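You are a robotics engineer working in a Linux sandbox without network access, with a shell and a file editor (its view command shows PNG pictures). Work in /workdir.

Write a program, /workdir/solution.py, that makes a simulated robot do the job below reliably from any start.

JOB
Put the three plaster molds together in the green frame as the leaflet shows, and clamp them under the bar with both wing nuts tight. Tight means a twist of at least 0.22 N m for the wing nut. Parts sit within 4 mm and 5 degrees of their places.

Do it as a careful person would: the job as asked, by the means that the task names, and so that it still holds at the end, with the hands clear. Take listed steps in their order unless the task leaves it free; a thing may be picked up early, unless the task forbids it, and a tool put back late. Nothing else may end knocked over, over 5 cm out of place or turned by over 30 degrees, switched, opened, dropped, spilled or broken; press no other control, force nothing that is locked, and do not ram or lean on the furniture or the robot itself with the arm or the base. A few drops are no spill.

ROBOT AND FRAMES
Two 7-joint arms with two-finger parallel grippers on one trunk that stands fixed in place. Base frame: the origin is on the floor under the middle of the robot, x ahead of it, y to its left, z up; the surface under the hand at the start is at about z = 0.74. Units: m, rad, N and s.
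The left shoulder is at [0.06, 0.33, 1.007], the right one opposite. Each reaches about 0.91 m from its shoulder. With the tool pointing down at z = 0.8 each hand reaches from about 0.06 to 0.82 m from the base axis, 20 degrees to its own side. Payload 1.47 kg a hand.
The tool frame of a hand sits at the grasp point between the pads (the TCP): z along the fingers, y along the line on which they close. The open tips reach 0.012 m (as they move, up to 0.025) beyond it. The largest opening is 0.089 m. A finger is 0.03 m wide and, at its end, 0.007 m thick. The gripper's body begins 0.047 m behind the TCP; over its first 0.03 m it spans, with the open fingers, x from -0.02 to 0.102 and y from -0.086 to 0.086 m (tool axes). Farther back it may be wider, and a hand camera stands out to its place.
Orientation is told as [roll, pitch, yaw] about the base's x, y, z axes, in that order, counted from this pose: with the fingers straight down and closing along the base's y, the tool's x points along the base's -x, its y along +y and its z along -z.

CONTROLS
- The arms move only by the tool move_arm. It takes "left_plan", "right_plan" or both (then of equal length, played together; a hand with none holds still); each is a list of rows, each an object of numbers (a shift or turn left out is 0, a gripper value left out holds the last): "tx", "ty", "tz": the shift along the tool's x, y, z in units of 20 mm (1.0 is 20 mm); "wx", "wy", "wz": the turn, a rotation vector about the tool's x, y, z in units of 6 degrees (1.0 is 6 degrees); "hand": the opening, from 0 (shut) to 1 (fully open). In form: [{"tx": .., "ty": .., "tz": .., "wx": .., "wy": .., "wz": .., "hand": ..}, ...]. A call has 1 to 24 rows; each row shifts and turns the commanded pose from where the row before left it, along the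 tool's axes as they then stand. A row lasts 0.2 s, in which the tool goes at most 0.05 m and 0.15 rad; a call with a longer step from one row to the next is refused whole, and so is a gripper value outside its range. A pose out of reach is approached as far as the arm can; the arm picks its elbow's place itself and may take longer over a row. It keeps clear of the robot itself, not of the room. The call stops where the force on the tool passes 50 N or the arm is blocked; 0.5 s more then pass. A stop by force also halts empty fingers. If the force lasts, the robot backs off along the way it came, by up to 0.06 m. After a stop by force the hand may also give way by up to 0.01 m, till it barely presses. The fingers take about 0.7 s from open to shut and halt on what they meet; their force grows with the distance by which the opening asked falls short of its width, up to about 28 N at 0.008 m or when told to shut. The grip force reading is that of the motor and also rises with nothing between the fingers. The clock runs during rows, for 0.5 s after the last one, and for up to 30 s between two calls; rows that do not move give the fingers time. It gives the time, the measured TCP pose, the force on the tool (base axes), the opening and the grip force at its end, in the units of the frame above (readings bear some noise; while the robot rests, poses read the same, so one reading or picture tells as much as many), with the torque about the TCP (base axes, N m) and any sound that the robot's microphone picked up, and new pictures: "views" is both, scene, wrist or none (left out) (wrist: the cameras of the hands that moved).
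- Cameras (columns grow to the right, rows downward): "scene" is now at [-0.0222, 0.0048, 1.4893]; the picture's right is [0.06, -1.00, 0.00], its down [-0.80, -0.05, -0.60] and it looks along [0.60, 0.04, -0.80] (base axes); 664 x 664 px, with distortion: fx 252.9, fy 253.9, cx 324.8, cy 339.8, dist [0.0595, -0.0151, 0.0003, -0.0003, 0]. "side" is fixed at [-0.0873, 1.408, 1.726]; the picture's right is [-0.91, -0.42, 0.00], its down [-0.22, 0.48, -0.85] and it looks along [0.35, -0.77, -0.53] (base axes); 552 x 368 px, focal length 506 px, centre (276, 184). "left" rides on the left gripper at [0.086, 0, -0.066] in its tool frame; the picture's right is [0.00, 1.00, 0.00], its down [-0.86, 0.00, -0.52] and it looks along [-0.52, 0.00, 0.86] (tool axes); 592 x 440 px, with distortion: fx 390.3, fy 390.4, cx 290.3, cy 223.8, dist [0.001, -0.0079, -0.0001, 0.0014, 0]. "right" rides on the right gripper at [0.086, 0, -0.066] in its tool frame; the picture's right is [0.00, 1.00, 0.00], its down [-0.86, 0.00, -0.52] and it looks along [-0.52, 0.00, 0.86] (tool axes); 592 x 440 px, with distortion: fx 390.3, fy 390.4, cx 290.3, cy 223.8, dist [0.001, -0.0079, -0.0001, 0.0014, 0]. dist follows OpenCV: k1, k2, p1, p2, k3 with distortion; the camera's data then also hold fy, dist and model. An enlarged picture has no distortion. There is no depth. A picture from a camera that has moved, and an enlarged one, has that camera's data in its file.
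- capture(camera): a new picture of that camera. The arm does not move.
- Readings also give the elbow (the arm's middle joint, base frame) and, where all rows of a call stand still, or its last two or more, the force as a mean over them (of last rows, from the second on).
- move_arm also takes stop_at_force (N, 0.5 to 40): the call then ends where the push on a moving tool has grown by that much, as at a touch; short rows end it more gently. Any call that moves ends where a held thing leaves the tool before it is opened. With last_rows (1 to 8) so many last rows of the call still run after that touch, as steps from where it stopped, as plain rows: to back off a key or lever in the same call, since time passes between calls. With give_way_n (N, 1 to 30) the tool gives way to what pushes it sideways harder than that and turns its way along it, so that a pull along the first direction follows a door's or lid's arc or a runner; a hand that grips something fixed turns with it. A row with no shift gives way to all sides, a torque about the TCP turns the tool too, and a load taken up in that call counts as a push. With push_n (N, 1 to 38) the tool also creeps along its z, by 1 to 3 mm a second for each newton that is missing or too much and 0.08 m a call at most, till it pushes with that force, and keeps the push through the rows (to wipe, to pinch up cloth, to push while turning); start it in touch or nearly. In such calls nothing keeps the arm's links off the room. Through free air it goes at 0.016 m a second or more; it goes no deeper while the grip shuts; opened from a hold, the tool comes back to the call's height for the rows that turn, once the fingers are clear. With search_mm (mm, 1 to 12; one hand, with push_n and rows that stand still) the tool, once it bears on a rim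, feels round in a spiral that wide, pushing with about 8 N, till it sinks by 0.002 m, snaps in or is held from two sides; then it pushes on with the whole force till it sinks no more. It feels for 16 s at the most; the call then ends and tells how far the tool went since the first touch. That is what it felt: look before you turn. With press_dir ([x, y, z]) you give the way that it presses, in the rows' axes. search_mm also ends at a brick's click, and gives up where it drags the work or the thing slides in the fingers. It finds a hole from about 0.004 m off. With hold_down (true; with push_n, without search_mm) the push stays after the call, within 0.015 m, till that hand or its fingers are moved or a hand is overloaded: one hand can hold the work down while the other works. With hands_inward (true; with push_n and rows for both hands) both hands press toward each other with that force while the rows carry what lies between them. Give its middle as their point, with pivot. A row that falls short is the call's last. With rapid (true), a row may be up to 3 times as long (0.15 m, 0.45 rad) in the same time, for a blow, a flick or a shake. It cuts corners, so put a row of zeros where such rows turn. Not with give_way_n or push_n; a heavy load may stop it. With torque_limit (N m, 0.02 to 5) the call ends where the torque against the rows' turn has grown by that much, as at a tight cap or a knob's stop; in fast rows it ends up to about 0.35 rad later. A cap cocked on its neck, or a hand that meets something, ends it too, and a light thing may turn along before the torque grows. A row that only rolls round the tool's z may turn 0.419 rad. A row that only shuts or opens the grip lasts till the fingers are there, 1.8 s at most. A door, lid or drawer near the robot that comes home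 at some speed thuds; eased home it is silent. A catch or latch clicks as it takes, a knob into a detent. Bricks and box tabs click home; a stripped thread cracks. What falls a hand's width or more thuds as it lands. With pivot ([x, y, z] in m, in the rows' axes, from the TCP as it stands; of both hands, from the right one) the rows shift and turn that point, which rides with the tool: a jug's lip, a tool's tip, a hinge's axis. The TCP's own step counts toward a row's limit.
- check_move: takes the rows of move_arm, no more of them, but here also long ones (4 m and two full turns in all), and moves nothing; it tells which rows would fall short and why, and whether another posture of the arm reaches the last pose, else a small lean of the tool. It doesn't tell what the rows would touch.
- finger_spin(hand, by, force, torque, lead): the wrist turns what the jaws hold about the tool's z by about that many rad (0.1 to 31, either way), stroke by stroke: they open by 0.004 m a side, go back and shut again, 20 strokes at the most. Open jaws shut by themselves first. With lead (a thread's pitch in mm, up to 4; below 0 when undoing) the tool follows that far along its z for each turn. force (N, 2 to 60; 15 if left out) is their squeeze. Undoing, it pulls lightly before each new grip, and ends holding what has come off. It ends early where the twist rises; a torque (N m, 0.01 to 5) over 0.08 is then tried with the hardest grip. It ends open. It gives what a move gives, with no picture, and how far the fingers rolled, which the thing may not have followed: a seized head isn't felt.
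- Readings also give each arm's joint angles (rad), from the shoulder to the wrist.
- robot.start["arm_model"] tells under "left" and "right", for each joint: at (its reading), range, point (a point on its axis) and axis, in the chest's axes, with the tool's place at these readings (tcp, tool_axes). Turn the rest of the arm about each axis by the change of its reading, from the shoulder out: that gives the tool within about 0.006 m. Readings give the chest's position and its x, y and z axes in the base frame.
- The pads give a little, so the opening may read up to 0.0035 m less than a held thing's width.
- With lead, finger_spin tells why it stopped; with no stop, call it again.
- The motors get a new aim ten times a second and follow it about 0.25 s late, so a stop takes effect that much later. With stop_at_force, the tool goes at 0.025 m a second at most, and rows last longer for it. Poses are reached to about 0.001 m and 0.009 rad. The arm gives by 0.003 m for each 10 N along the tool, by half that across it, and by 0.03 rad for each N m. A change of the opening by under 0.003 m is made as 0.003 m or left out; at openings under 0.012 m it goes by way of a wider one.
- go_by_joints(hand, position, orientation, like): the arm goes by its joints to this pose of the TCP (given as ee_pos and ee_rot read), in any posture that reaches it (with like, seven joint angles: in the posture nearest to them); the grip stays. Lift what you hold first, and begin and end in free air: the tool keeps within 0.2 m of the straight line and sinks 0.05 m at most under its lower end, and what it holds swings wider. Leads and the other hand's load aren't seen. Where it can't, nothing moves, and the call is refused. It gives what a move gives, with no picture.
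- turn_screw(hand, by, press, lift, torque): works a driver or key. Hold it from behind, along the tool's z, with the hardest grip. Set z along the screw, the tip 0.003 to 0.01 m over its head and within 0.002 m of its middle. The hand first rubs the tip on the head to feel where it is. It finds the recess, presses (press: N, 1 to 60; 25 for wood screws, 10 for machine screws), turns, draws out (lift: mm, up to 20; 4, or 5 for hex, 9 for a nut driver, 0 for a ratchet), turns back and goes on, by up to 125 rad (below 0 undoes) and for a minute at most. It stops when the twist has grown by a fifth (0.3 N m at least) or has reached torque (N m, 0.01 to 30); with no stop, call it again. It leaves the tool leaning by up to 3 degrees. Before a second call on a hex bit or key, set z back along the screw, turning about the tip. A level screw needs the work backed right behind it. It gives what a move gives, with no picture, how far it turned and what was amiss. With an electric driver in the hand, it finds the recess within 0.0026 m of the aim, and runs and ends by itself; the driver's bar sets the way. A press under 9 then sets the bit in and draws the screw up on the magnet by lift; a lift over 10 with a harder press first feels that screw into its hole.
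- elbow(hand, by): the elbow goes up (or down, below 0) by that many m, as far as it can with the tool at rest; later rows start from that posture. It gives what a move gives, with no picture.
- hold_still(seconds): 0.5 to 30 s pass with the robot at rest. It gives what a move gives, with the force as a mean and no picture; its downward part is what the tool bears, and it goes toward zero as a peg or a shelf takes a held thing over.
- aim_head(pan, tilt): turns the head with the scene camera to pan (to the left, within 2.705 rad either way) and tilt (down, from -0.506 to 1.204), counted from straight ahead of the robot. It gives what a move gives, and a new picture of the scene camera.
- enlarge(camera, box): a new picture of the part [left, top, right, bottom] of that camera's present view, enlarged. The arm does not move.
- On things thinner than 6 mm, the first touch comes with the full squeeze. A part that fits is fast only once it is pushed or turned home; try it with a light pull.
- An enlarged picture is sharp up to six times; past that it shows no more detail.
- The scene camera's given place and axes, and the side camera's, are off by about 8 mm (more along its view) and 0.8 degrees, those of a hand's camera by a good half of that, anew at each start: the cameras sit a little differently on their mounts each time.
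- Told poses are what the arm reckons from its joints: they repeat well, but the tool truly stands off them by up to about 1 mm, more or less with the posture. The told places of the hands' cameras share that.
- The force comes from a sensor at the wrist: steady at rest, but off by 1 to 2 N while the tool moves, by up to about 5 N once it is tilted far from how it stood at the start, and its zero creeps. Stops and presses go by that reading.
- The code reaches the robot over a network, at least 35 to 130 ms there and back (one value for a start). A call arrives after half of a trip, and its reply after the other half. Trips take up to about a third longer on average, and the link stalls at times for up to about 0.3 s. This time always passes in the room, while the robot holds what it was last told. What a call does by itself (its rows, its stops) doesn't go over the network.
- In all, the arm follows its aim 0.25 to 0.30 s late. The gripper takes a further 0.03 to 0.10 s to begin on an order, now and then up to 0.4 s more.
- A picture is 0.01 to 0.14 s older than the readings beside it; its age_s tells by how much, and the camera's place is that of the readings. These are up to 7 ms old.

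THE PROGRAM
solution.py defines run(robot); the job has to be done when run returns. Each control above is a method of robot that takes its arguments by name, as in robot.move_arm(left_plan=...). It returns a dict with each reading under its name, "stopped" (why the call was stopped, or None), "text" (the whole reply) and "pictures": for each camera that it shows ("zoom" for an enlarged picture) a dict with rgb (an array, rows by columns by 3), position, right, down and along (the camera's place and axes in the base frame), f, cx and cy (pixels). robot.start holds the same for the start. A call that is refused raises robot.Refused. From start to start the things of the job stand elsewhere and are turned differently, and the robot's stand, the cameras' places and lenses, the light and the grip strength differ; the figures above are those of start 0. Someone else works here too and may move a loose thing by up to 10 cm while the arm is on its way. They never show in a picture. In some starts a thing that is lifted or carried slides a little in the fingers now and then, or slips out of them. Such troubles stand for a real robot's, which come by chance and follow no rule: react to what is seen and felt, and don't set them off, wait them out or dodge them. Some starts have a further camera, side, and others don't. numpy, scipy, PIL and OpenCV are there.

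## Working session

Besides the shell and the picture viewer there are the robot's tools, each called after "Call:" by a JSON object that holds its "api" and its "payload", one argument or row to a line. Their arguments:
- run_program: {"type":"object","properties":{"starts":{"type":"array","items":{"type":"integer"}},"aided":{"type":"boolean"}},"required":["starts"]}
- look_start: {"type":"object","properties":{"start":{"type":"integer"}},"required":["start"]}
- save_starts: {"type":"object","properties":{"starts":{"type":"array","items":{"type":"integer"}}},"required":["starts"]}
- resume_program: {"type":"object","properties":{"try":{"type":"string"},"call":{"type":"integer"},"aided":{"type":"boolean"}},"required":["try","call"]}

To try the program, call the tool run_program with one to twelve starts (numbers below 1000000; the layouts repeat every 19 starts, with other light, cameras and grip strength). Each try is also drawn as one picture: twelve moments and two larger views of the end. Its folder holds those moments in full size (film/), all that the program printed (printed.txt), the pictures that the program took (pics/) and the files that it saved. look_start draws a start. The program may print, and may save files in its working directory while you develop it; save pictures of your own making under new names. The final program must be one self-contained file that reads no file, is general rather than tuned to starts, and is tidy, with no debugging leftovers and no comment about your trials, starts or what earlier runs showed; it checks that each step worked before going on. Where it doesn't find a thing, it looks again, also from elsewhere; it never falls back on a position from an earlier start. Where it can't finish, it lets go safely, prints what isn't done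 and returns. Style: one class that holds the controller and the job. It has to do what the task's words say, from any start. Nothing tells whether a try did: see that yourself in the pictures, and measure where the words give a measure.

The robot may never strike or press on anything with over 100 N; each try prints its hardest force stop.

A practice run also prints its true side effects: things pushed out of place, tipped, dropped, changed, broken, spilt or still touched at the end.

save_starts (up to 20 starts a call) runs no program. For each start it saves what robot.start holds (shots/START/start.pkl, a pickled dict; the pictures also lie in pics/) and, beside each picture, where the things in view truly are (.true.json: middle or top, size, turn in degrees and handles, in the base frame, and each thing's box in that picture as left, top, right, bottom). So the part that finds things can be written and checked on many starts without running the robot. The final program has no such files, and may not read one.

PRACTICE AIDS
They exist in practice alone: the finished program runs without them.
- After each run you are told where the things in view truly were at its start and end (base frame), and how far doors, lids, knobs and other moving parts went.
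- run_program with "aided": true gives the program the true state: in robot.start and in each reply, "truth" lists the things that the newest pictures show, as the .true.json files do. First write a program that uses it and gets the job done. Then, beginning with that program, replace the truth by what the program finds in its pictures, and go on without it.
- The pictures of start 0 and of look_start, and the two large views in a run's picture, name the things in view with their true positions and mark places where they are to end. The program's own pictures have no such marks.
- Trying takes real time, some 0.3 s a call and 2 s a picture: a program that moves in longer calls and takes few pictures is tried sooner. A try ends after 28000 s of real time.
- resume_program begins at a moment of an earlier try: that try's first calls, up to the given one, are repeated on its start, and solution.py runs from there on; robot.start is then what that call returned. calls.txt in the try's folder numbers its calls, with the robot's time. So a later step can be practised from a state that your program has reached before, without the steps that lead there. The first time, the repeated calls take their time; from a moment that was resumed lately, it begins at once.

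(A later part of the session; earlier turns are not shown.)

```bash
cd /workdir/dev; cat vis.py
```

```text
from geo import *
from parts import *
# ---------------------------------------------------------------- pictures

MAP = np.stack(np.meshgrid(np.arange(0.12, 0.95, 0.003), np.arange(-0.75, 0.75, 0.003), 0.0), -1)[:, :, 0]


def finger_tip(width):
    """How far the finger tips reach beyond the TCP at an opening."""
    return np.sqrt(0.055 ** 2 - (width / 2 - 0.00894) ** 2) - 0.03004


def fingers_shape(width):
    """The fingers in the tool's frame, a little larger than life."""
    inner, tip = width / 2 / MM - 1, finger_tip(width) / MM + 1.5
    solids = [block(-16.5, 16.5, s * inner, s * (inner + 10), tip - 43, tip) for s in (-1, 1)]
    solids += [np.r_[rect(-11, 11, s * inner, s * (inner + 15), tip - 10),
                     rect(-11, 11, s * inner, s * (inner + 22), tip - 60)] for s in (-1, 1)]
    return shape(solids, [])


def tints_of(image):
    """Maps (0 to 255) of the things' colours, judged against the wood of board and table."""
    light = np.log(image + 4)
    red, yellow, lit = light[..., 0] - light[..., 1], light[..., 1] - light[..., 2], light[..., 1]
    wood = (red > 0.05) & (red < 0.4) & (yellow > 0.12) & (lit > 3.7)
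    usual = [np.median(m[wood]) for m in (red, yellow, lit)] if wood.mean() > 0.05 else (0.22, 0.26, 4.6)
    red, yellow, lit = red - usual[0], yellow - usual[1], lit - usual[2]
    cool = np.clip((-0.06 - yellow) / 0.08, 0, 1) * (lit > -0.6)
    pink = np.clip((red - 0.45 * yellow - 0.04) / 0.06, 0, 1)
    white = np.clip((-0.02 - yellow) / 0.04, 0, 1) * np.clip((lit - 0.1) / 0.2, 0, 1)
    maps = {"green": (red < -0.27) & (yellow > -0.35), "pink": cool * pink,
            "pale": np.maximum(cool, white) * (1 - pink) * (red > -0.3),
            "yellow": (yellow > 0.1) & (lit > 0.1) & (red < 0.25), "orange": (red > 0.3) & (yellow > 0.1)}
    return {name: (255 * m).astype(np.uint8) for name, m in maps.items()}


def make_view(picture, hand=None, tool=None, width=0.0):
    """A picture without distortion, with its camera's told pose."""
    rgb, f = picture["rgb"], picture["f"]
    lens = np.array([[f, 0, picture["cx"]], [0, f, picture["cy"]], [0, 0, 1]])
    if picture.get("dist") is not None:
        true = lens * [[1, 1, 1], [1, picture["fy"] / f, 1], [1, 1, 1]]
        rgb = cv2.undistort(np.ascontiguousarray(rgb), true, np.array(picture["dist"]), None, lens)
    axes = Rotation.from_matrix(np.c_[picture["right"], picture["down"], picture["along"]])
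    told = pose(axes.as_matrix(), picture["position"])
    fingers = [Record(body=fingers_shape(width), pose=tool)] if hand else []
    image = cv2.GaussianBlur(rgb.astype(np.float32), (0, 0), 0.8)
    return Record(image=image, tints=tints_of(image), f=f, centre=lens[:2, 2] - 0.5, hand=hand,
                  size=np.array(rgb.shape[1::-1]), told=told, pose=told, fingers=fingers)


def reduced(view, by):
    """The view with so many times fewer pixels each way."""
    image = cv2.resize(view.image, None, fx=1 / by, fy=1 / by, interpolation=cv2.INTER_AREA)
    return Record(**dict(vars(view), image=image, f=view.f / by, centre=(view.centre + 0.5) / by - 0.5,
                         size=view.size // by))


def project(view, points):
    """Pixels of points (base frame), and whether they are within the picture."""
    local = (points - view.pose[:3, 3]) @ view.pose[:3, :3]
    pixels = view.f * local[..., :2] / np.maximum(local[..., 2:], 0.01) + view.centre
    within = (pixels > 4) & (pixels < view.size - 5)
    return pixels, (local[..., 2] > 0.01) & within[..., 0] & within[..., 1]


def in_sight(view, points, blockers):
    """Which points are in the picture and hidden neither by the fingers nor by the blockers."""
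    seen, eye = project(view, points)[1], view.pose[:3, 3]
    blockers = view.fingers + [item for item in blockers if item.kind != "board"]
    middles = np.array([item.pose[:3, 3] - eye for item in blockers]).reshape(-1, 3)
    misses = (middles ** 2).sum(1)[:, None] - (middles @ unit(points - eye).T) ** 2
    for item, miss in zip(blockers, misses):
        near = seen & (miss < item.body.radius ** 2)
        if near.any():
            back = inverse(item.pose)
            seen[near] = ~hidden(item.body, moved(back, points[near]), moved(back, eye))
    return seen


def edges_in(view, item, scene):
    """A thing's visible edge points: in the base frame, as pixels, and their normals in the picture."""
    points, tangents = seen_edges(item.body, moved(inverse(item.pose), view.pose[:3, 3]))
    points, tangents = moved(item.pose, points), tangents @ item.pose[:3, :3].T
    keep = in_sight(view, points, but(scene, item))
    keep &= np.abs((tangents * unit(points - view.pose[:3, 3])).sum(1)) < 0.93
    points, tangents = points[keep], tangents[keep]
    pixels = project(view, points)[0]
    run = unit(project(view, points + 0.1 * MM * tangents)[0] - pixels)
    return points, pixels, np.c_[-run[:, 1], run[:, 0]]


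def sample(image, pixels):
    pixels = pixels.astype(np.float32)
    return cv2.remap(image, pixels[..., 0], pixels[..., 1], cv2.INTER_LINEAR, borderMode=cv2.BORDER_REPLICATE)


def edge_offsets(view, pixels, normals, reach):
    """For each point, how far along its normal the picture's likeliest edge lies, and its trust (0 to 1).
    With a long reach, the points first vote on a shift that they share."""
    steps = np.arange(-reach - 2, reach + 3)
    line = pixels[:, None] + steps[:, None] * normals[:, None]
    run = normals[:, None, ::-1] * (1, -1)
    profile = sum(sample(view.image, line + k * run) for k in (-1.5, 0, 1.5)) / 3
    slope = np.linalg.norm(profile[:, 2:] - profile[:, :-2], axis=2) / 2
    before, here, after = slope[:, :-2], slope[:, 1:-1], slope[:, 2:]
    offset = steps[2:-2] + 0.5 * (before - after) / np.minimum(before - 2 * here + after, -1e-6)
    trust = np.where((here > before) & (here >= after) & (here > 2.0), np.minimum(here / 8, 1), 0.0)
    each, shared = np.arange(len(pixels)), 0.0
    if reach > 7:
        shifts = np.array([(u, v) for u in steps for v in steps if np.hypot(u, v) < reach])
        votes = cv2.GaussianBlur(trust * np.sqrt(here), (7, 1), 1.3)
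        tally = votes[each, np.rint(shifts @ normals.T).astype(int) + reach].sum(1)
        shared = normals @ shifts[tally.argmax(), :, None]
    trust = trust / (1 + (3.5 * (offset - shared) / min(reach, 7)) ** 2)
    best = each, trust.argmax(1)
    return np.where(trust[best] > 0, offset[best], 0.0), trust[best]


# ---------------------------------------------------------------- fitting

def nudged(place, step):
    """A pose shifted, and turned about its own origin, by a step in the base's axes."""
    return pose(Rotation.from_rotvec(step[3:]).as_matrix() @ place[:3, :3], place[:3, 3] + step[:3])


def offset_of(place, guess):
    spin = Rotation.from_matrix(place[:3, :3] @ guess[:3, :3].T).as_rotvec()
    return np.r_[place[:3, 3] - guess[:3, 3], spin]


def stiffness(sigmas, axes=np.eye(3)):
    """The weight of a guess whose errors along and about the axes are given in mm and degrees."""
    both = np.kron(np.eye(2), axes)
    return both @ np.diag((np.array(sigmas) * np.repeat([MM, np.pi / 180], 3)) ** -2) @ both.T


def adjust(views, loose, scene, reaches, sway=0.0, mounts=None):
    """Moves the loose things, given as (thing, stiffness), until their edges lie on those of the
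    pictures. Each camera may sway by about so many mm; given mounts are calibrated too."""
    guesses, sways = [item.pose for item, _ in loose], [np.eye(4)] * len(views)
    hands, bases = list(mounts or ()), [view.pose for view in views]
    size = 6 * (len(loose) + len(views) + len(hands))
    for reach in reaches:
        normal, pull = np.zeros((size, size)), np.zeros(size)
        for v, view in enumerate(views):
            cameras = [len(loose) + v] + ([len(loose) + len(views) + hands.index(view.hand)] if hands else [])
            for k, (item, _) in enumerate(loose):
                edges = [edges_in(view, part, scene) for part in [item] + item.riders]
                points, pixels, normals = (np.vstack(column) for column in zip(*edges))
                if len(points) < 12:
                    continue
                offset, trust = edge_offsets(view, pixels, normals, reach)
                weight = 0.3 * trust ** 2
                local = moved(inverse(view.pose), points)
                push = view.f / local[:, 2:] * np.c_[normals, -(normals * local[:, :2]).sum(1) / local[:, 2]]
                camera, push = -np.c_[push, np.cross(local, push)], push @ view.pose[:3, :3].T
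                jacobian = np.c_[push, np.cross(points - item.pose[:3, 3], push), np.tile(camera, len(cameras))]
                at = np.add.outer(6 * np.array([k] + cameras), np.arange(6)).ravel()
                normal[np.ix_(at, at)] += jacobian.T @ (jacobian * weight[:, None])
                pull[at] += jacobian.T @ (weight * offset)
        priors = [(offset_of(item.pose, guess), stiff) for (item, stiff), guess in zip(loose, guesses)]
        priors += [(to_twist(s), stiffness(np.repeat([sway, sway / 8], 3) + 1e-4)) for s in sways]
        priors += [(to_twist(mounts[hand]), stiffness(np.repeat([7, 0.6], 3))) for hand in hands]
        for k, (offset, stiff) in enumerate(priors):
            normal[6 * k:6 * k + 6, 6 * k:6 * k + 6] += stiff
            pull[6 * k:6 * k + 6] -= stiff @ offset
        steps = iter(np.linalg.solve(normal, pull).reshape(-1, 6))
        for item, _ in loose:
            set_pose(item, nudged(item.pose, next(steps)))
        sways = [s @ from_twist(next(steps)) for s in sways]
        for hand in hands:
            mounts[hand] = mounts[hand] @ from_twist(next(steps))
        for view, base, s in zip(views, bases, sways):
            view.pose = (view.told @ mounts[view.hand] if hands else base) @ s


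def rate(views, item, scene):
    """How well the pictures bear a thing out: the shares of its edges and of its colour that
    they show, and the length of edge (m) that is in sight."""
    hits, colours, tint = [np.zeros(0)], [np.zeros(0)], KINDS[item.kind].tint
    for view in views:
        points, pixels, normals = edges_in(view, item, scene)
        if len(points) >= 12:
            slack = max(0.8, 0.6 * MM * view.f / np.linalg.norm(item.pose[:3, 3] - view.pose[:3, 3]))
            offset, trust = edge_offsets(view, pixels, normals, min(7, int(3 * slack) + 2))
            hits.append(np.minimum(3 * trust, 1) * np.exp(-0.5 * (offset / slack) ** 2))
            inward = pixels + 3 * unit(pixels.mean(0) - pixels)
            colours.append(sample(view.tints[tint], inward[None])[0] / 255 if tint else np.ones(1))
    hits, colours = np.concatenate(hits), np.concatenate(colours)
    return Record(edges=hits.sum() / (len(hits) + 1), colour=colours.sum() / (len(colours) + 1),
                  length=len(hits) * item.body.step)


# ---------------------------------------------------------------- searching

def outline_mask(view, items):
    mask = np.zeros(view.size[::-1], np.uint8)
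    for item in items:
        for solid in item.body.solids:
            hull = cv2.convexHull(project(view, moved(item.pose, solid))[0].clip(-2000, 3000).astype(np.int32))
            cv2.fillConvexPoly(mask, hull, 1)
            cv2.polylines(mask, [hull], True, 1, 30 if item.body.radius > 0.3 else 6)
    return mask


def colour_map(views, tint, height, scene):
    """Over MAP at that height: the share of the views that show a colour clear of the scene's things."""
    total = 0.0
    for view in views:
        clear = 1 - outline_mask(view, view.fingers + [item for item in scene if item.kind != "board"])
        layers = cv2.merge([clear * view.tints[tint], 255 * clear])
        pixels, inside = project(view, MAP + height * UP)
        total = total + sample(layers, pixels) * inside[..., None] / 255
    return total[..., 0] / (total[..., 1] + 0.3)


def edge_fields(view, middle, scale, half):
    """Around a pixel, rescaled: for each of 8 directions, how near (0 to 100) an edge runs that way."""
    warp = np.c_[scale * np.eye(2), half - scale * middle]
    image = cv2.GaussianBlur(view.image, (0, 0), 0.6 / scale) if scale < 0.6 else view.image
    patch = cv2.warpAffine(image, warp, (2 * half, 2 * half), borderMode=cv2.BORDER_REPLICATE)
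    dx, dy = cv2.Sobel(patch, cv2.CV_32F, 1, 0), cv2.Sobel(patch, cv2.CV_32F, 0, 1)
    gain = 4 * max(1.0, scale)
    edges = cv2.Canny((gain * dx).astype(np.int16), (gain * dy).astype(np.int16), 60, 120, L2gradient=True)
    way = np.arctan2(2 * (dx * dy).sum(2), (dx * dx - dy * dy).sum(2)) * 4 / np.pi
    gaps = [cv2.distanceTransform(((edges == 0) | (np.abs((way - k + 4) % 8 - 4) > 0.9)).astype(np.uint8),
                                  cv2.DIST_L2, 3) for k in range(8)]
    return (100 / (1 + np.minimum(gaps, 99) ** 2 / 5)).astype(np.uint8)


def search(views, kind, spot, rotations, span, floors, scene):
    """For each rotation the best place of a thing near a spot, by its edges: (score, pose), best first."""
    body = KINDS[kind].body
    grain = 0.3 * MM + body.radius / 65
    steps = np.arange(-span, span + grain, 1.5 * grain)
    shifts = np.stack(np.meshgrid(steps, steps, np.array(floors) - floors[0]), -1).reshape(-1, 3)
    trials = [thing(kind, set_on(body, rotation, *spot[:2], floors[0])) for rotation in rotations]
    scores, centre = np.zeros((len(trials), len(shifts))), trials[0].pose[:3, 3]
    for view in views:
        middle = project(view, centre)[0]
        scale = moved(inverse(view.pose), centre)[2] / view.f / grain
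        slides = np.rint(scale * (project(view, centre + shifts)[0] - middle)).astype(int)
        wide, half = np.abs(slides).max(), int(1.4 * body.radius / grain)
        windows = sliding_window_view(edge_fields(view, middle, scale, half + wide), (2 * wide + 1,) * 2, (1, 2))
        for k, trial in enumerate(trials):
            _, pixels, normals = edges_in(view, trial, scene)
            at = np.rint(scale * (pixels - middle) + half).astype(int).clip(0, 2 * half - 1)
            way = np.rint(np.arctan2(normals[:, 1], normals[:, 0]) * 8 / np.pi).astype(int) % 8
            total = windows[way[::2], at[::2, 1], at[::2, 0]].sum(0, dtype=np.uint16)
            scores[k] += total[slides[:, 1] + wide, slides[:, 0] + wide] / 50 - 0.4 * len(at)
    found = [(row.max() * body.step, shift(*shifts[row.argmax()]) @ t.pose) for row, t in zip(scores, trials)]
    return sorted(found, key=lambda option: -option[0])


def attitudes(kind, stage):
    """The rotations to try: first upright, then on the other faces, then leaning on something."""
    known = KINDS[kind]
    leans = [turn("z", -a) @ turn("x", 16) @ turn("z", a) for a in range(0, 360 // len(known.spins), 45)]
    rests = (known.rests[:known.usual], known.rests[known.usual:],
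             [lean @ rest for lean in leans for rest in known.rests[:known.usual]],
             [turn("xy", (a, b)) for a in range(0, 360, 30) for b in (-60, -30, 0, 30, 60)])[stage]
    step = np.degrees(4 * MM / known.body.radius + 0.04) * (1 + (stage > 2))
    return [turn("z", yaw) @ rest for rest in rests
            for yaw in np.arange(0, 360 / len(known.spins) if abs(rest[2, 2]) > 0.999 else 360, step)]


def alike(kind, a, b, distance, degrees):
    """Whether two poses of a thing look the same, within so much."""
    return any((np.array(apart(a @ spin, b)) < (distance, degrees)).all() for spin in KINDS[kind].spins)


def refined(views, kind, place, scene, stiff=stiffness([10, 10, 6, 8, 8, 8])):
    """A thing fitted to the pictures from a rough pose, with its rating."""
    item = thing(kind, place)
    adjust(views, [(item, stiff)], scene, (9, 7, 6, 4, 3, 3))
    item.rating = rate(views, item, scene)
    return item


def merit(item):
    return (item.rating.edges - 0.3) * item.rating.length


def right_way_round(views, item, scene):
    """A half turned end for end has nearly the same edges: the best of its four ways."""
    flips = [turn(axis, 180) for axis in "xyz"] if item.kind == "half" else []
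    return max([item] + [refined(views, "half", item.pose @ flip, scene) for flip in flips], key=merit)


def recognise(views, kinds, spot, scene, span=0.03, stages=3):
    """The thing near a spot that the pictures bear out best, or None if they don't show the spot."""
    views = [view for view in views if in_sight(view, spot[None], scene)[0]]
    views = sorted(views, key=lambda view: np.linalg.norm(project(view, spot)[0] - view.centre + (0, 40)))[:5]
    floors = np.arange(TABLE, BOARD + MM, 0.006) + max(0.0, spot[2] - 0.79)
    found = []
    for stage in range(stages if views else 0):
        for kind in kinds:
            starts = []
            for _, place in search(views[:3], kind, spot, attitudes(kind, stage), span, floors, scene):
                if len(starts) < 3 and not any(alike(kind, place, other, 1.0, 25) for other in starts):
                    starts.append(place)
            found += [refined(views, kind, place, scene) for place in starts]
        if max(found, key=merit).rating.edges > 0.68:
            break
    return right_way_round(views, max(found, key=merit), scene) if found else None


def strongest(votes, blur, tried):
    """The place and strength of the strongest patch in a colour map, away from the spots tried."""
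    votes = cv2.GaussianBlur(votes, (0, 0), blur / 0.003)
    for spot in tried:
        votes[np.linalg.norm(MAP[..., :2] - spot[:2], axis=2) < 0.035] = 0.0
    at = np.unravel_index(votes.argmax(), votes.shape)
    return MAP[at], votes[at]


def lacking(scene, kinds):
    return [kind for kind in kinds if sum(item.kind == kind for item in scene) < KINDS[kind].count]


def find_parts(views, scene, allowed):
    """Adds to the scene the lacking small parts that the pictures show on the allowed part of MAP."""
    groups = ((("collar",), 0.765, 0.013, 0.35), (("foot", "half"), 0.775, 0.013, 0.35),
              (("nut",), 0.76, 0.008, 0.15))
    for least, on_others in ((0.62, False), (0.48, False), (0.55, True)):
        for kinds, height, blur, faint in groups:
            tried, tint = [], KINDS[kinds[0]].tint
            while lacking(scene, kinds) and len(tried) < 4:
                known = [item for item in scene if not on_others or KINDS[item.kind].tint == tint]
                votes = colour_map(views, tint, height, known) * allowed
                spot, strength = strongest(votes, blur, tried)
                if strength < faint:
                    break
                item = recognise(views, lacking(scene, kinds), spot + height * UP, scene)
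                if item and item.rating.edges > least and item.rating.colour > 0.35 and is_vacant(item, scene):
                    scene.append(item)
                else:
                    tried.append(spot)


def is_vacant(item, scene):
    """Whether no known thing lies where a new one is thought to be."""
    core = moved(item.pose, 0.6 * item.body.corners)
    return not any(apart(item.pose, other.pose)[0] < 0.015
                   or (clearance(other.body, moved(inverse(other.pose), core)) < 0).mean() > 0.2
                   for other in scene if other.kind != "board")


def find_large(views, kind, spot, yaws, span, scene, floor=BOARD):
    """A large thing that stands upright near a spot, turned by one of the yaws."""
    views = [view for view in views if in_sight(view, spot[None], [])[0]]
    views.sort(key=lambda view: np.linalg.norm(project(view, spot)[0] - view.centre))
    rotations = [turn("z", yaw) for yaw in yaws]
    for part in (1, 0.4, 0.2):
        place = search(views[:4], kind, spot, rotations, part * span, [floor], scene)[0][1]
        spot = place[:3, 3]
    return thing(kind, place)


def patch_of(views, tint, scene):
    """The cells of MAP in the strongest large patch of a colour; None if there is none."""
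    votes = colour_map(views, tint, 0.765, scene)
    spot, strength = strongest(votes, 0.03, [])
    patches = cv2.connectedComponents((cv2.GaussianBlur(votes, (0, 0), 3) > 0.35).astype(np.uint8))[1]
    near = (np.linalg.norm(MAP - spot, axis=2) < 0.03) & (patches > 0)
    return MAP[patches == np.bincount(patches[near]).argmax()] if strength > 0.2 and near.any() else None


FLAT = stiffness([20, 20, 1, 0.1, 0.1, 5])
SLIDING = stiffness([30, 30, 0.01, 0.001, 0.001, 5])


def find_by_colour(views, kind, scene):
    """The frame or the bar, from the patch of its colour; None if there is none."""
    cells = patch_of(views, KINDS[kind].tint, scene)
    if cells is None:
        return None
    axis = np.linalg.svd(cells - cells.mean(0), full_matrices=False)[2][0]
    yaw = np.degrees(np.arctan2(axis[1], axis[0])) % 180 - 180
    return find_large(views, kind, cells.mean(0) + 0.765 * UP, yaw + np.arange(-8, 9, 2), 0.06, scene)


def find_setting(views, overview, mounts):
    """Calibrates the hands' cameras, and gives frame, board, leaflet and bar; nothing without the frame."""
    frame = find_by_colour(views, "frame", [])
    if frame is None:
        return []
    yaws = heading(frame.pose) + np.arange(-30, 31, 2)
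    leaflet = find_large([overview], "leaflet", moved(frame.pose, np.array([0, 0.19, 0])), yaws, 0.12, [], TABLE)
    bar = find_by_colour(views, "bar", [frame, leaflet])
    scene = [frame, leaflet] + [bar] * (bar is not None)
    adjust(views, [(item, FLAT) for item in but(scene, leaflet)], scene, (20, 16, 12, 10, 7, 5, 4), 0.5, mounts)
    boards = [find_large(some, "board", frame.pose[:3, 3], yaws[10:-10], 0.15, scene, TABLE)
              for some in ([overview], views)]
    for item in boards + [leaflet]:
        adjust(views, [(item, SLIDING)], scene, (24, 24, 16, 16, 10, 7, 5))
    return [frame, max(boards, key=lambda board: rate(views, board, scene).edges)] + scene[1:]


def find_rag(views):
    """The orange rag as an obstacle, in a list that is empty if there is none."""
    cells = patch_of(views, "orange", [])
    if cells is None:
        return []
    middle = cells.mean(0)
    solid = np.r_[cells - middle, 0.7 * (cells - middle) + 0.08 * UP] / MM
    return [Record(body=shape([solid[ConvexHull(solid).vertices]], []), pose=shift(*middle + TABLE * UP))]


def on_table(board):
    """The part of MAP that isn't beyond the table's front edge, which the board lies close to."""
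    return moved(inverse(board.pose), MAP)[..., 1] > -0.2


def follow_thing(view, item, scene, stiff, nudges=()):
    """Fits a thing anew to a close view, from its pose and, if need be, from the nudged ones; gives
    its rating."""
    fits = []
    for guess in [item.pose] + [nudge @ item.pose for nudge in nudges]:
        for by in (1, 3):
            fit = thing(item.kind, guess)
            if by > 1:
                adjust([reduced(view, by)], [(fit, stiff)], but(scene, item), (12, 9, 6, 4))
            adjust([view], [(fit, stiff)], but(scene, item), (10, 8, 6, 5, 4, 3))
            fit.rating = rate([view], fit, but(scene, item))
            fits.append(fit)
        if max(fits, key=merit).rating.edges > 0.65:
            break
    best = max(fits, key=merit)
    item.pose = best.pose
    return best.rating


def follow_frame(views, frame, scene):
    """Fits the frame and its riders anew; gives whether the views, if they show it, bear it out."""
    set_pose(frame, shift(*frame.pose[:2, 3], BOARD) @ turn("z", heading(frame.pose)))
    adjust(views, [(frame, stiffness([3, 3, 1.2, 0.15, 0.15, 0.5]))], scene, (12, 9, 7, 5, 4, 3))
    ratings = [rate(views, item, scene) for item in [frame] + frame.riders]
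    length = sum(rating.length for rating in ratings)
    LOG("  frame", round(length, 2), round(sum(rating.edges * rating.length for rating in ratings) / (length + 1e-6), 2), show(frame))  #DBG
    return length < 0.4 or sum(rating.edges * rating.length for rating in ratings) > 0.35 * length
```

```bash
cd /workdir/dev; cat kin.py plan.py
```

```text
from geo import *
# ---------------------------------------------------------------- arms

TOOL_DOWN = turn("y", 180)
SIDE = {"left": 1, "right": -1}


def arm_chain(model, chest):
    """An arm's joint screws and tool pose in the base frame."""
    axes = unit(np.array(model["axis"])) @ chest[:3, :3].T
    tool = pose(Rotation.from_matrix(np.array(model["tool_axes"]).T).as_matrix(), model["tcp"])
    return Record(at=np.array(model["at"]), limits=np.array(model["range"]), axes=axes,
                  cross=np.array([np.cross(np.eye(3), a) for a in axes]),
                  points=moved(chest, np.array(model["point"])), tool=chest @ tool,
                  sense=np.sign(np.dot(model["axis"][6], tool[:3, 2])))


def forward(chain, joints):
    """Tool poses, joint points and Jacobians for a batch of joint angles."""
    angle = (joints - chain.at)[..., None, None]
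    spins = np.eye(3) + np.sin(angle) * chain.cross + (1 - np.cos(angle)) * (chain.cross @ chain.cross)
    links = np.tile(np.eye(4), (len(joints), 7, 1, 1))
    links[..., :3, :3] = spins
    links[..., :3, 3] = chain.points - np.einsum("bjik,jk->bji", spins, chain.points)
    for j in range(1, 7):
        links[:, j] = links[:, j - 1] @ links[:, j]
    axes = np.einsum("bjik,jk->bji", links[..., :3, :3], chain.axes)
    points = np.einsum("bjik,jk->bji", links[..., :3, :3], chain.points) + links[..., :3, 3]
    tools = links[:, 6] @ chain.tool
    jacobians = np.concatenate([np.cross(axes, tools[:, None, :3, 3] - points), axes], axis=2)
    return tools, points, jacobians.transpose(0, 2, 1)


def follow(chain, joints, goals, rounds):
    """Damped least squares towards the goals, the elbow rising; gives joints and what is left."""
    for _ in range(rounds + 1):
        tools, points, jac = forward(chain, joints)
        spin = Rotation.from_matrix(goals[:, :3, :3] @ tools[:, :3, :3].transpose(0, 2, 1)).as_rotvec()
        error = np.c_[goals[:, :3, 3] - tools[:, :3, 3], spin]
        rise = np.zeros_like(joints)
        rise[:, :3] = np.cross(jac[:, 3:, :3].transpose(0, 2, 1), points[:, 3:4] - points[:, :3])[..., 2]
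        pull = error - np.einsum("bij,bj->bi", jac, rise)
        pull = np.linalg.solve(jac @ jac.transpose(0, 2, 1) + 1e-4 * np.eye(6), pull[..., None])
        step = rise + (jac.transpose(0, 2, 1) @ pull)[..., 0]
        joints = joints + step / np.maximum(1.0, np.abs(step).max(1, keepdims=True) / 0.4)
    return joints, np.linalg.norm(error * (1, 1, 1, 0.2, 0.2, 0.2), axis=1)


def postures(chain, goals):
    """Elbow-up joint angles for tool poses, and the room (rad) that each leaves to the arm's limits."""
    out = goals[:, :3, 3] - 0.25 * goals[:, :3, 2] - chain.points[0]
    joints = np.tile([0.0, 0.1, 0.0, 1.9, 0.0, 1.1, 0.0], (len(goals), 1))
    joints[:, 0] = np.arctan2(out[:, 1], out[:, 0]) * np.sign(chain.axes[0, 2])
    spin = forward(chain, joints)[0][:, :3, :3].transpose(0, 2, 1) @ goals[:, :3, :3]
    joints[:, 6] = chain.sense * np.arctan2(spin[:, 1, 0] - spin[:, 0, 1], spin[:, 0, 0] + spin[:, 1, 1])
    joints, error = follow(chain, joints, goals, 14)
    joints = (joints + np.pi) % (2 * np.pi) - np.pi
    room = np.minimum(joints - chain.limits[:, 0], chain.limits[:, 1] - joints) - (0, 0, 0, 0.1, 0.5, 0, 0.25)
    room[:, [3, 5]] = np.minimum(room[:, [3, 5]], joints[:, [3, 5]] - (0.45, 0.15))
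    return joints, np.where(error < 0.003, room.min(1), -1.0)


def glide(start, goal, extra_turns=0, step=0.045, swing=0.14):
    """Poses from start to goal: straight, tipping the shortest way while rolling about the tool."""
    za, zb = start[:3, 2], goal[:3, 2]
    tip = unit(np.cross(za, zb)) * np.arccos(np.clip(za @ zb, -1, 1))
    rest = (Rotation.from_rotvec(tip).as_matrix() @ start[:3, :3]).T @ goal[:3, :3]
    roll = np.arctan2(rest[1, 0], rest[0, 0]) + 2 * np.pi * extra_turns
    way = goal[:3, 3] - start[:3, 3]
    count = int(max(np.linalg.norm(way) / step, np.hypot(np.linalg.norm(tip), roll) / swing)) + 1
    return [pose(Rotation.from_rotvec(s * tip).as_matrix() @ start[:3, :3], start[:3, 3] + s * way)
            @ turn("z", np.degrees(s * roll)) for s in np.arange(1, count + 1) / count]


def route(chain, joints, start, goal, **pace):
    """The glide to the goal that keeps the last joint in range, and the joints at its end."""
    options = []
    for turns in (0, -1, 1):
        poses, end = glide(start, goal, turns, **pace), joints[None]
        for tool in poses[:-1:2] + poses[-1:]:
            end = follow(chain, end, tool[None], 1)[0]
        options.append((abs(end[0, 6]), poses, end[0]))
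        if abs(end[0, 6]) < np.pi:
            break
    return min(options, key=lambda option: option[0])[1:]


def rows_of(start, poses):
    """The rows of move_arm that lead from start through the poses."""
    scale = np.repeat([0.02, np.radians(6)], 3)
    steps = [to_twist(inverse(a) @ b) / scale for a, b in zip([start] + poses[:-1], poses)]
    return [dict(zip(("tx", "ty", "tz", "wx", "wy", "wz"), map(float, step))) for step in steps]
from geo import *
from parts import *
from vis import *
from kin import *
# ---------------------------------------------------------------- room to move

ORIGIN, CELLS = np.array([0.0, -0.8, TABLE]), (1100, 1600)
GAP = 3 * MM


def skin(low, high, step):
    """Points on the faces of the frustum between two rects."""
    counts = (np.ptp(np.r_[low, high], axis=0) / step).astype(int) + 2
    grid = np.stack(np.meshgrid(*[np.linspace(0, 1, n) for n in counts]), -1).reshape(-1, 3)
    grid = grid[(grid % 1 == 0).any(1)]
    first, last = (loop[0] + grid * (loop[2] - loop[0]) for loop in (low, high))
    return first + grid[:, 2:] * (last - first)


@lru_cache(maxsize=None)
def hand_skin(width, gap=GAP):
    """Points on a hand, in the tool's frame, whose fingers move between a width and a gap beyond it."""
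    inner, outer, tip = width / 2 / MM, (width / 2 + gap) / MM, finger_tip(width) / MM
    pad = ((12.5, 7, 0), (15, 7, 3), (15, 7, 40))
    link = ((9, 7, 7), (9, 12.5, 10), (10, 12.5, 47), (10, 31, 64), (10, 41, 84), (10, 41, 100))
    patches = []
    for side in (-1, 1):
        for profile, step in ((pad, 4.5), (link, 8)):
            cuts = [rect(-x, x, side * inner, side * (outer + y), tip - back) for x, y, back in profile]
            patches += [skin(a, b, step) for a, b in zip(cuts, cuts[1:])]
    for low, high, step in ((rect(-25, 25, -53, 53, -47), rect(-35, 35, -53, 53, -150), 11),
                            (rect(30, 110, -27, 27, -46), rect(30, 114, -27, 27, -102), 11),
                            (rect(-59, -30, -19, 19, -88), rect(-59, -30, -19, 19, -132), 11),
                            (plate(90, 90, -150), plate(100, 100, -300), 22)):
        patches.append(skin(low, high, step))
    return (np.vstack(patches) * MM).astype(np.float32)


def relief(scene):
    """The heights of the things' tops (mm over the table) on a grid of 1 mm."""
    top = np.zeros(CELLS, np.uint8)
    for item in scene:
        for solid in item.body.solids:
            corners = (moved(item.pose, solid) - ORIGIN) / MM
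            low = corners.min(0)[:2].astype(int).clip(0, CELLS)
            high = (corners.max(0)[:2].astype(int) + 2).clip(0, CELLS)
            patch = top[low[0]:high[0], low[1]:high[1]]
            x, y = np.ogrid[low[0]:high[0], low[1]:high[1]]
            roof = np.full(patch.shape, min(corners[:, 2].max(), 254))
            for a, b, c, d in np.unique(ConvexHull(corners).equations.round(4), axis=0):
                if c > -0.2:
                    roof = np.minimum(roof, (0.5 * np.hypot(a, b) - a * x - b * y - d) / max(c, 1e-3))
            outline = cv2.convexHull(np.rint(corners[:, 1::-1] - low[::-1]).astype(np.int32))
            if patch.size:
                inside = cv2.fillConvexPoly(np.zeros_like(patch), outline, 1)
                np.maximum(patch, inside * np.rint(roof.clip(0)).astype(np.uint8), out=patch)
    return top


def make_site(scene):
    """The relief of a scene, bare and widened by several margins."""
    top = relief(scene)
    tight, easy = (cv2.dilate(top, cv2.getStructuringElement(cv2.MORPH_ELLIPSE, (n, n))) for n in (5, 13))
    wide, far = (cv2.dilate(top, np.ones((n, n), np.uint8)) for n in (37, 111))
    return Record(top=top, tight=tight, easy=easy, wide=wide, far=far)


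def depth_in(top, points):
    """How far the deepest of each set of points (axes before points) lies under a relief."""
    x, y = (((points[..., k, :] - ORIGIN[k]) / MM + 0.5).astype(np.int32).clip(0, CELLS[k] - 1) for k in (0, 1))
    return (top[x, y] * np.float32(MM) - points[..., 2, :]).max(-1) + TABLE


def carried(poses, points):
    poses = np.asarray(poses, np.float32)
    return poses[..., :3, :3] @ points.T.astype(np.float32) + poses[..., :3, 3:]


def backed_off(tools, distance):
    """Tool poses moved as nearly upwards as they can be along their pads."""
    across, out = tools[..., :3, 1], tools.copy()
    out[..., :3, 3] += distance * unit(UP - across * across[..., 2:])
    return out


def passage(top, margin, chain, joints, start, goal, points):
    """The poses that lead the hand's points from start to goal, a margin over a relief."""
    level = np.array([start] + route(chain, joints, start, goal, step=min(0.03, 5 * margin))[0])
    z = level[:, 2, 3] + (depth_in(top, carried(level, points)) + margin).clip(0)
    z = np.maximum(z, np.minimum(np.maximum(np.r_[z[1:], 0], np.r_[0, z[:-1]]), z + 0.03))
    for _ in range(len(z) ** 2):
        z[1:-1] = np.maximum(z[1:-1], (z[:-2] + z[2:]) / 2)
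    level[:, 2, 3] = z
    poses = glide(start, level[0]) + [level[0]]
    for a, b in zip(level, level[1:]):
        poses += glide(a, b, swing=0.145)
    return poses + [level[-1]] + glide(level[-1], goal)


# ---------------------------------------------------------------- grasps

def grasp_pose(axis, side, angle, anchor, across, past, width):
    """The tool's pose in a thing's frame. It closes along an axis, comes at an angle about it, and has
    its tips so far (mm) across and past an anchor."""
    closing = side * np.eye(3)[axis]
    ahead = Rotation.from_rotvec(np.radians(angle) * np.eye(3)[axis]).apply(-np.eye(3)[1 if axis == 2 else 2])
    tips = pose(np.c_[np.cross(closing, ahead), closing, ahead], np.multiply(anchor, MM))
    return tips @ shift(across * MM, 0, past * MM - finger_tip(width))


def block_grasps(size, axes):
    """Grasps of a block (mm) along the axes, given with their costs; small or lopsided holds cost more."""
    grasps, half = [], np.array(size) / 2
    pad = np.stack(np.meshgrid(np.arange(-14, 15, 2), 0, np.arange(-39, 0, 2)), -1).reshape(-1, 3)
    for (axis, extra), side, angle, across, past in product(axes.items(), (1, -1), range(0, 360, 15),
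                                                             (0, 10, -10, 20, -20), (4, 0, -5, -11, -18)):
        width = size[axis] * MM
        tool = grasp_pose(axis, side, angle, (0, 0, 0), across, past, width)
        touch = moved(tool, pad * MM + finger_tip(width) * UP) / MM
        touch = touch[(np.abs(touch) < half).all(1)]
        if len(touch) > 45 and half @ np.abs(tool[:3, 2]) + past < 44:
            weak = 2.5 * max(0, 1 - len(touch) / 110) + (np.linalg.norm(touch.mean(0)) / 25) ** 2
            grasps.append(Record(tool=tool, width=width, cost=extra + weak, final=True, rough=False))
    return grasps


def nut_grasps():
    """A nut is screwed on by the faces of its wings, and turned over by their tips."""
    grasps = [Record(tool=grasp_pose(1, side, 0, (0, 0, 0), 0, -2.5, 0.0033), width=0.0033, cost=0.0, final=True,
                     rough=False) for side in (1, -1)]
    for side, angle, across, past in product((1, -1), range(0, 360, 5), (0, 5, -5, 9, -9), (3.5, 5, 8)):
        grasps.append(Record(tool=grasp_pose(0, side, angle, (0, 0, 2.4), across, past, 0.046), width=0.046,
                             cost=(across / 12) ** 2 + (8 - past) / 5, final=False, rough=False))
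    return grasps


def pinches(nut):
    """Plumb grasps for a nut that lies askew, good only for moving it to level ground."""
    grasps = []
    for axis, yaw, low in product((0, 2), (90, 270), (-8, -5, -2, 1, 4)):
        tool = shift(*nut.pose[:3, 3]) @ turn("z", heading(nut.pose, axis) + yaw) @ TOOL_DOWN
        across = moved(inverse(tool) @ nut.pose, nut.body.corners)[:, 1]
        width = round(np.ptp(across), 3)
        tool = tool @ shift(0, across.min() + width / 2, -low * MM - finger_tip(width))
        grasps.append(Record(tool=inverse(nut.pose) @ tool, width=width, cost=3 + low / 4, final=False, rough=True))
    return grasps


GRASPS = {"foot": block_grasps((52, 84, 22), {0: 0, 1: 5, 2: 1}),
          "collar": block_grasps((52, 84, 24), {0: 0, 1: 5, 2: 1}),
          "half": block_grasps((52, 43, 66), {0: 0, 1: 1.5, 2: 3}),
          "bar": block_grasps((60, 44, 18), {1: 0, 2: 1}),
          "nut": nut_grasps()}


# ---------------------------------------------------------------- planning

EASY = 7.0


def lean_of(tools):
    return np.degrees(np.arccos(-tools[..., 2, 2].clip(-1, 1)))


def lean_cost(tools):
    return np.where((lean_of(tools) < 68) & (np.abs(tools[..., 2, 1]) < 0.6), lean_of(tools) / 30, np.inf)


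def crowding(site, tools, width):
    """The cost of the hand's coming near to things at the tool poses; infinite where it would touch."""
    points = carried(tools, hand_skin(width))
    depth = depth_in(site.tight, points)
    near = np.maximum(depth_in(site.easy, points), depth)
    askew = (depth < 0) & (np.abs(tools[:, 2, 1]) > 0.05)
    for distance in (0.02, 0.045):
        later = depth_in(site.tight, carried(backed_off(tools[askew], distance), hand_skin(width)))
        depth[askew] = np.maximum(depth[askew], later)
    return np.where(depth < -0.7 * MM, 1.5 * np.clip(near / (5 * MM) + 0.7, 0, 1), np.inf)


def straining(site, chain, tools):
    """The cost of an arm's reaching the tool poses and rising from them; infinite where it can't."""
    both = np.r_[tools, shift(z=0.07) @ tools @ shift(z=-0.02)]
    joints, room = postures(chain, both)
    _, points, jacobians = forward(chain, joints)
    forearm = points[:, 4, :, None] + jacobians[:, 3:, 4, None] * np.array([0.0, 0.08, 0.16])
    own_side = np.minimum(*(np.sign(chain.points[0, 1]) * y for y in (both[:, 1, 3], points[:, 4, 1]))) > -0.22
    room = np.where(own_side & (depth_in(site.far, forearm) < -0.07), room, -1).reshape(2, -1).min(0)
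    return np.where(room > 0, 2 * (1 - room / 0.4).clip(0), np.inf)


def effort(site, chains, tools, holds):
    """The costs of the holds (grasps by a hand) at their tool poses."""
    cost = lean_cost(tools)
    for width in {hold.width for hold in holds}:
        some = np.isfinite(cost) & (np.array([hold.width for hold in holds]) == width)
        cost[some] += crowding(site, tools[some], width)
    for hand, chain in chains.items():
        some = np.isfinite(cost) & np.array([hold.hand == hand for hold in holds], bool)
        if some.any():
            cost[some] += straining(site, chain, tools[some])
    return cost


def holds_at(site, chains, place, holds):
    """The holds that work on a thing at a place, with the effort added to their costs, best first."""
    costs = effort(site, chains, place @ np.array([hold.tool for hold in holds]), holds) if holds else []
    found = [Record(**dict(vars(hold), cost=hold.cost + cost, origin=hold))
             for hold, cost in zip(holds, costs) if cost < np.inf]
    return sorted(found, key=lambda hold: hold.cost)


def by_either_hand(grasps):
    return [Record(hand=hand, **vars(grasp)) for grasp in grasps for hand in SIDE]


def best_move(site, chains, holds, targets, extras, limit=np.inf):
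    """The cheapest hold and target, with a cost under the limit; None if there is none."""
    if not holds:
        return None
    tools = (np.array(targets)[:, None] @ np.array([hold.tool for hold in holds])).reshape(-1, 4, 4)
    known = np.add.outer(extras, [hold.cost for hold in holds]).ravel()
    least, best = known + lean_cost(tools), None
    for some in np.array_split(np.argsort(least), len(least) // 120 + 1)[:50]:
        if least[some[0]] >= limit:
            break
        costs = known[some] + effort(site, chains, tools[some], [holds[k % len(holds)] for k in some])
        if costs.min() < limit:
            limit, (target, hold) = costs.min(), divmod(some[costs.argmin()], len(holds))
            best = Record(cost=limit, hold=holds[hold], target=targets[target], final=False)
    return best


def free_spots(site, item):
    """Places on the bare board with room for a thing, and their costs: roomy and near ones cost less."""
    bare = cv2.distanceTransform((site.top == round((BOARD - TABLE) / MM)).astype(np.uint8), cv2.DIST_L2, 3)
    x, y = np.mgrid[0:CELLS[0]:5, 0:CELLS[1]:5].reshape(2, -1)
    room = bare[x, y] * MM - min(np.linalg.norm(item.body.high[:2]), 0.045)
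    places, spots = np.c_[x, y][room > 0] * MM + ORIGIN[:2], []
    cost = 2 * (1 - room[room > 0] / 0.04).clip(0) + np.linalg.norm(places - item.pose[:2, 3], axis=1)
    while len(spots) < 14 and cost.size and cost.min() < np.inf:
        spots.append((places[cost.argmin()], cost.min()))
        cost[np.linalg.norm(places - spots[-1][0], axis=1) < 0.06] = np.inf
    return spots


def few_of(holds, count):
    """The best holds that differ in hand or direction."""
    kept = []
    for hold in sorted(holds, key=lambda hold: hold.cost):
        if all(hold.hand != other.hand or apart(hold.tool, other.tool)[1] > 12 for other in kept):
            kept.append(hold)
        if len(kept) == count:
            break
    return kept


BARE = make_site([])


def on_bare_table(item, rest, holds):
    return holds_at(BARE, {}, set_on(item.body, rest, 0.5, 0.0, TABLE), holds)


def lay_down(site, chains, spots, item, holds, rest, slants, onward, limit):
    """The best move to a spot where a thing, let go at one of the slants, comes to a rest from which
    one of the onward holds (None: no matter) can take it."""
    places = np.array([set_on(item.body, turn("z", yaw) @ rest, *spot, BOARD)
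                       for spot, _ in spots for yaw in range(0, 360, 20)]).reshape(-1, 4, 4)
    costs = np.repeat([cost for _, cost in spots], 18)
    costs[depth_in(site.easy, carried(places, item.body.points)) > MM] = np.inf
    if onward is not None:
        some = costs < limit
        costs[some] += np.min([hold.cost + effort(site, chains, places[some] @ hold.tool, [hold] * some.sum())
                               for hold in onward], axis=0)
    best, some = None, costs < limit
    for slant in slants if some.any() else ():
        usable = [hold.origin for hold in on_bare_table(item, rest @ turn("x", slant), holds)[:40]]
        targets = [set_on(item.body, pose(place[:3, :3]) @ turn("x", slant), *place[:2, 3], BOARD)
                   for place in places[some]]
        move = best_move(site, chains, usable, targets, costs[some] + (slant / 22) ** 2, limit)
        if move:
            best, limit = move, move.cost
            best.rest = set_on(item.body, pose(move.target[:3, :3]) @ turn("x", -slant), *move.target[:2, 3], BOARD)
    return best


def ways_to_lie(kind):
    """The rests that a kind is laid down on, from upright to upside down, each with its slants."""
    if kind == "nut":
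        return [[(np.eye(4), (0, 18, -18, 24, -24, 29, -29, 34, -34))], [(turn("x", a), (0,)) for a in (119, -119)]]
    rests = ([(0, 0)], [(90, 0), (-90, 0), (0, 90), (0, -90)], [(180, 0)])
    return [[(turn("xy", rest), (0,)) for rest in tier] for tier in rests]


def move_to_goal(site, chains, item, holds, goals):
    """The best move by one of the holds straight to one of the goals that nothing lies on."""
    ways = np.array([2 * apart(item.pose, goal)[0] for goal in goals])
    ways[depth_in(site.top, carried(goals, 0.7 * item.body.corners)) > 0.005] = np.inf
    best = best_move(site, chains, [hold for hold in holds if hold.final], goals, ways)
    if best:
        best.final = True
    return best


def move_on(site, chains, spots, item, holds, goals):
    """The best move by one of the holds: to a goal, or else to a spot from where the thing can get there."""
    best = move_to_goal(site, chains, item, holds, goals)
    if not holds or (best and best.cost < EASY):
        return best
    final = by_either_hand(grasp for grasp in GRASPS[item.kind] if grasp.final)
    onward = [hold for goal in goals for hold in holds_at(site, chains, goal, final)]
    for tier in ways_to_lie(item.kind):
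        for rest, slants in tier:
            usable = few_of(on_bare_table(item, rest, onward), 6)
            if usable:
                best = lay_down(site, chains, spots, item, holds, rest, slants, usable,
                                best.cost - 1 if best else np.inf) or best
        if best:
            break
        onward = [Record(**dict(vars(hold), cost=hold.cost + (slant / 22) ** 2))
                  for rest, slants in tier for slant in slants
                  for hold in on_bare_table(item, rest @ turn("x", slant), by_either_hand(GRASPS[item.kind]))]
    return best


def move_aside(site, chains, spots, item, holds):
    """The best move that takes a thing to one of the spots, lying much as it does."""
    upwards = item.pose[2, :3]
    rests = [rest for tier in ways_to_lie(item.kind) for rest, _ in tier if rest[2, :3] @ upwards > 0.8]
    for rest in rests + [pose(item.pose[:3, :3])] * (item.kind == "nut"):
        best = lay_down(site, chains, spots, item, holds, rest, (0,), None, np.inf)
        if best:
            return best
    return None
```

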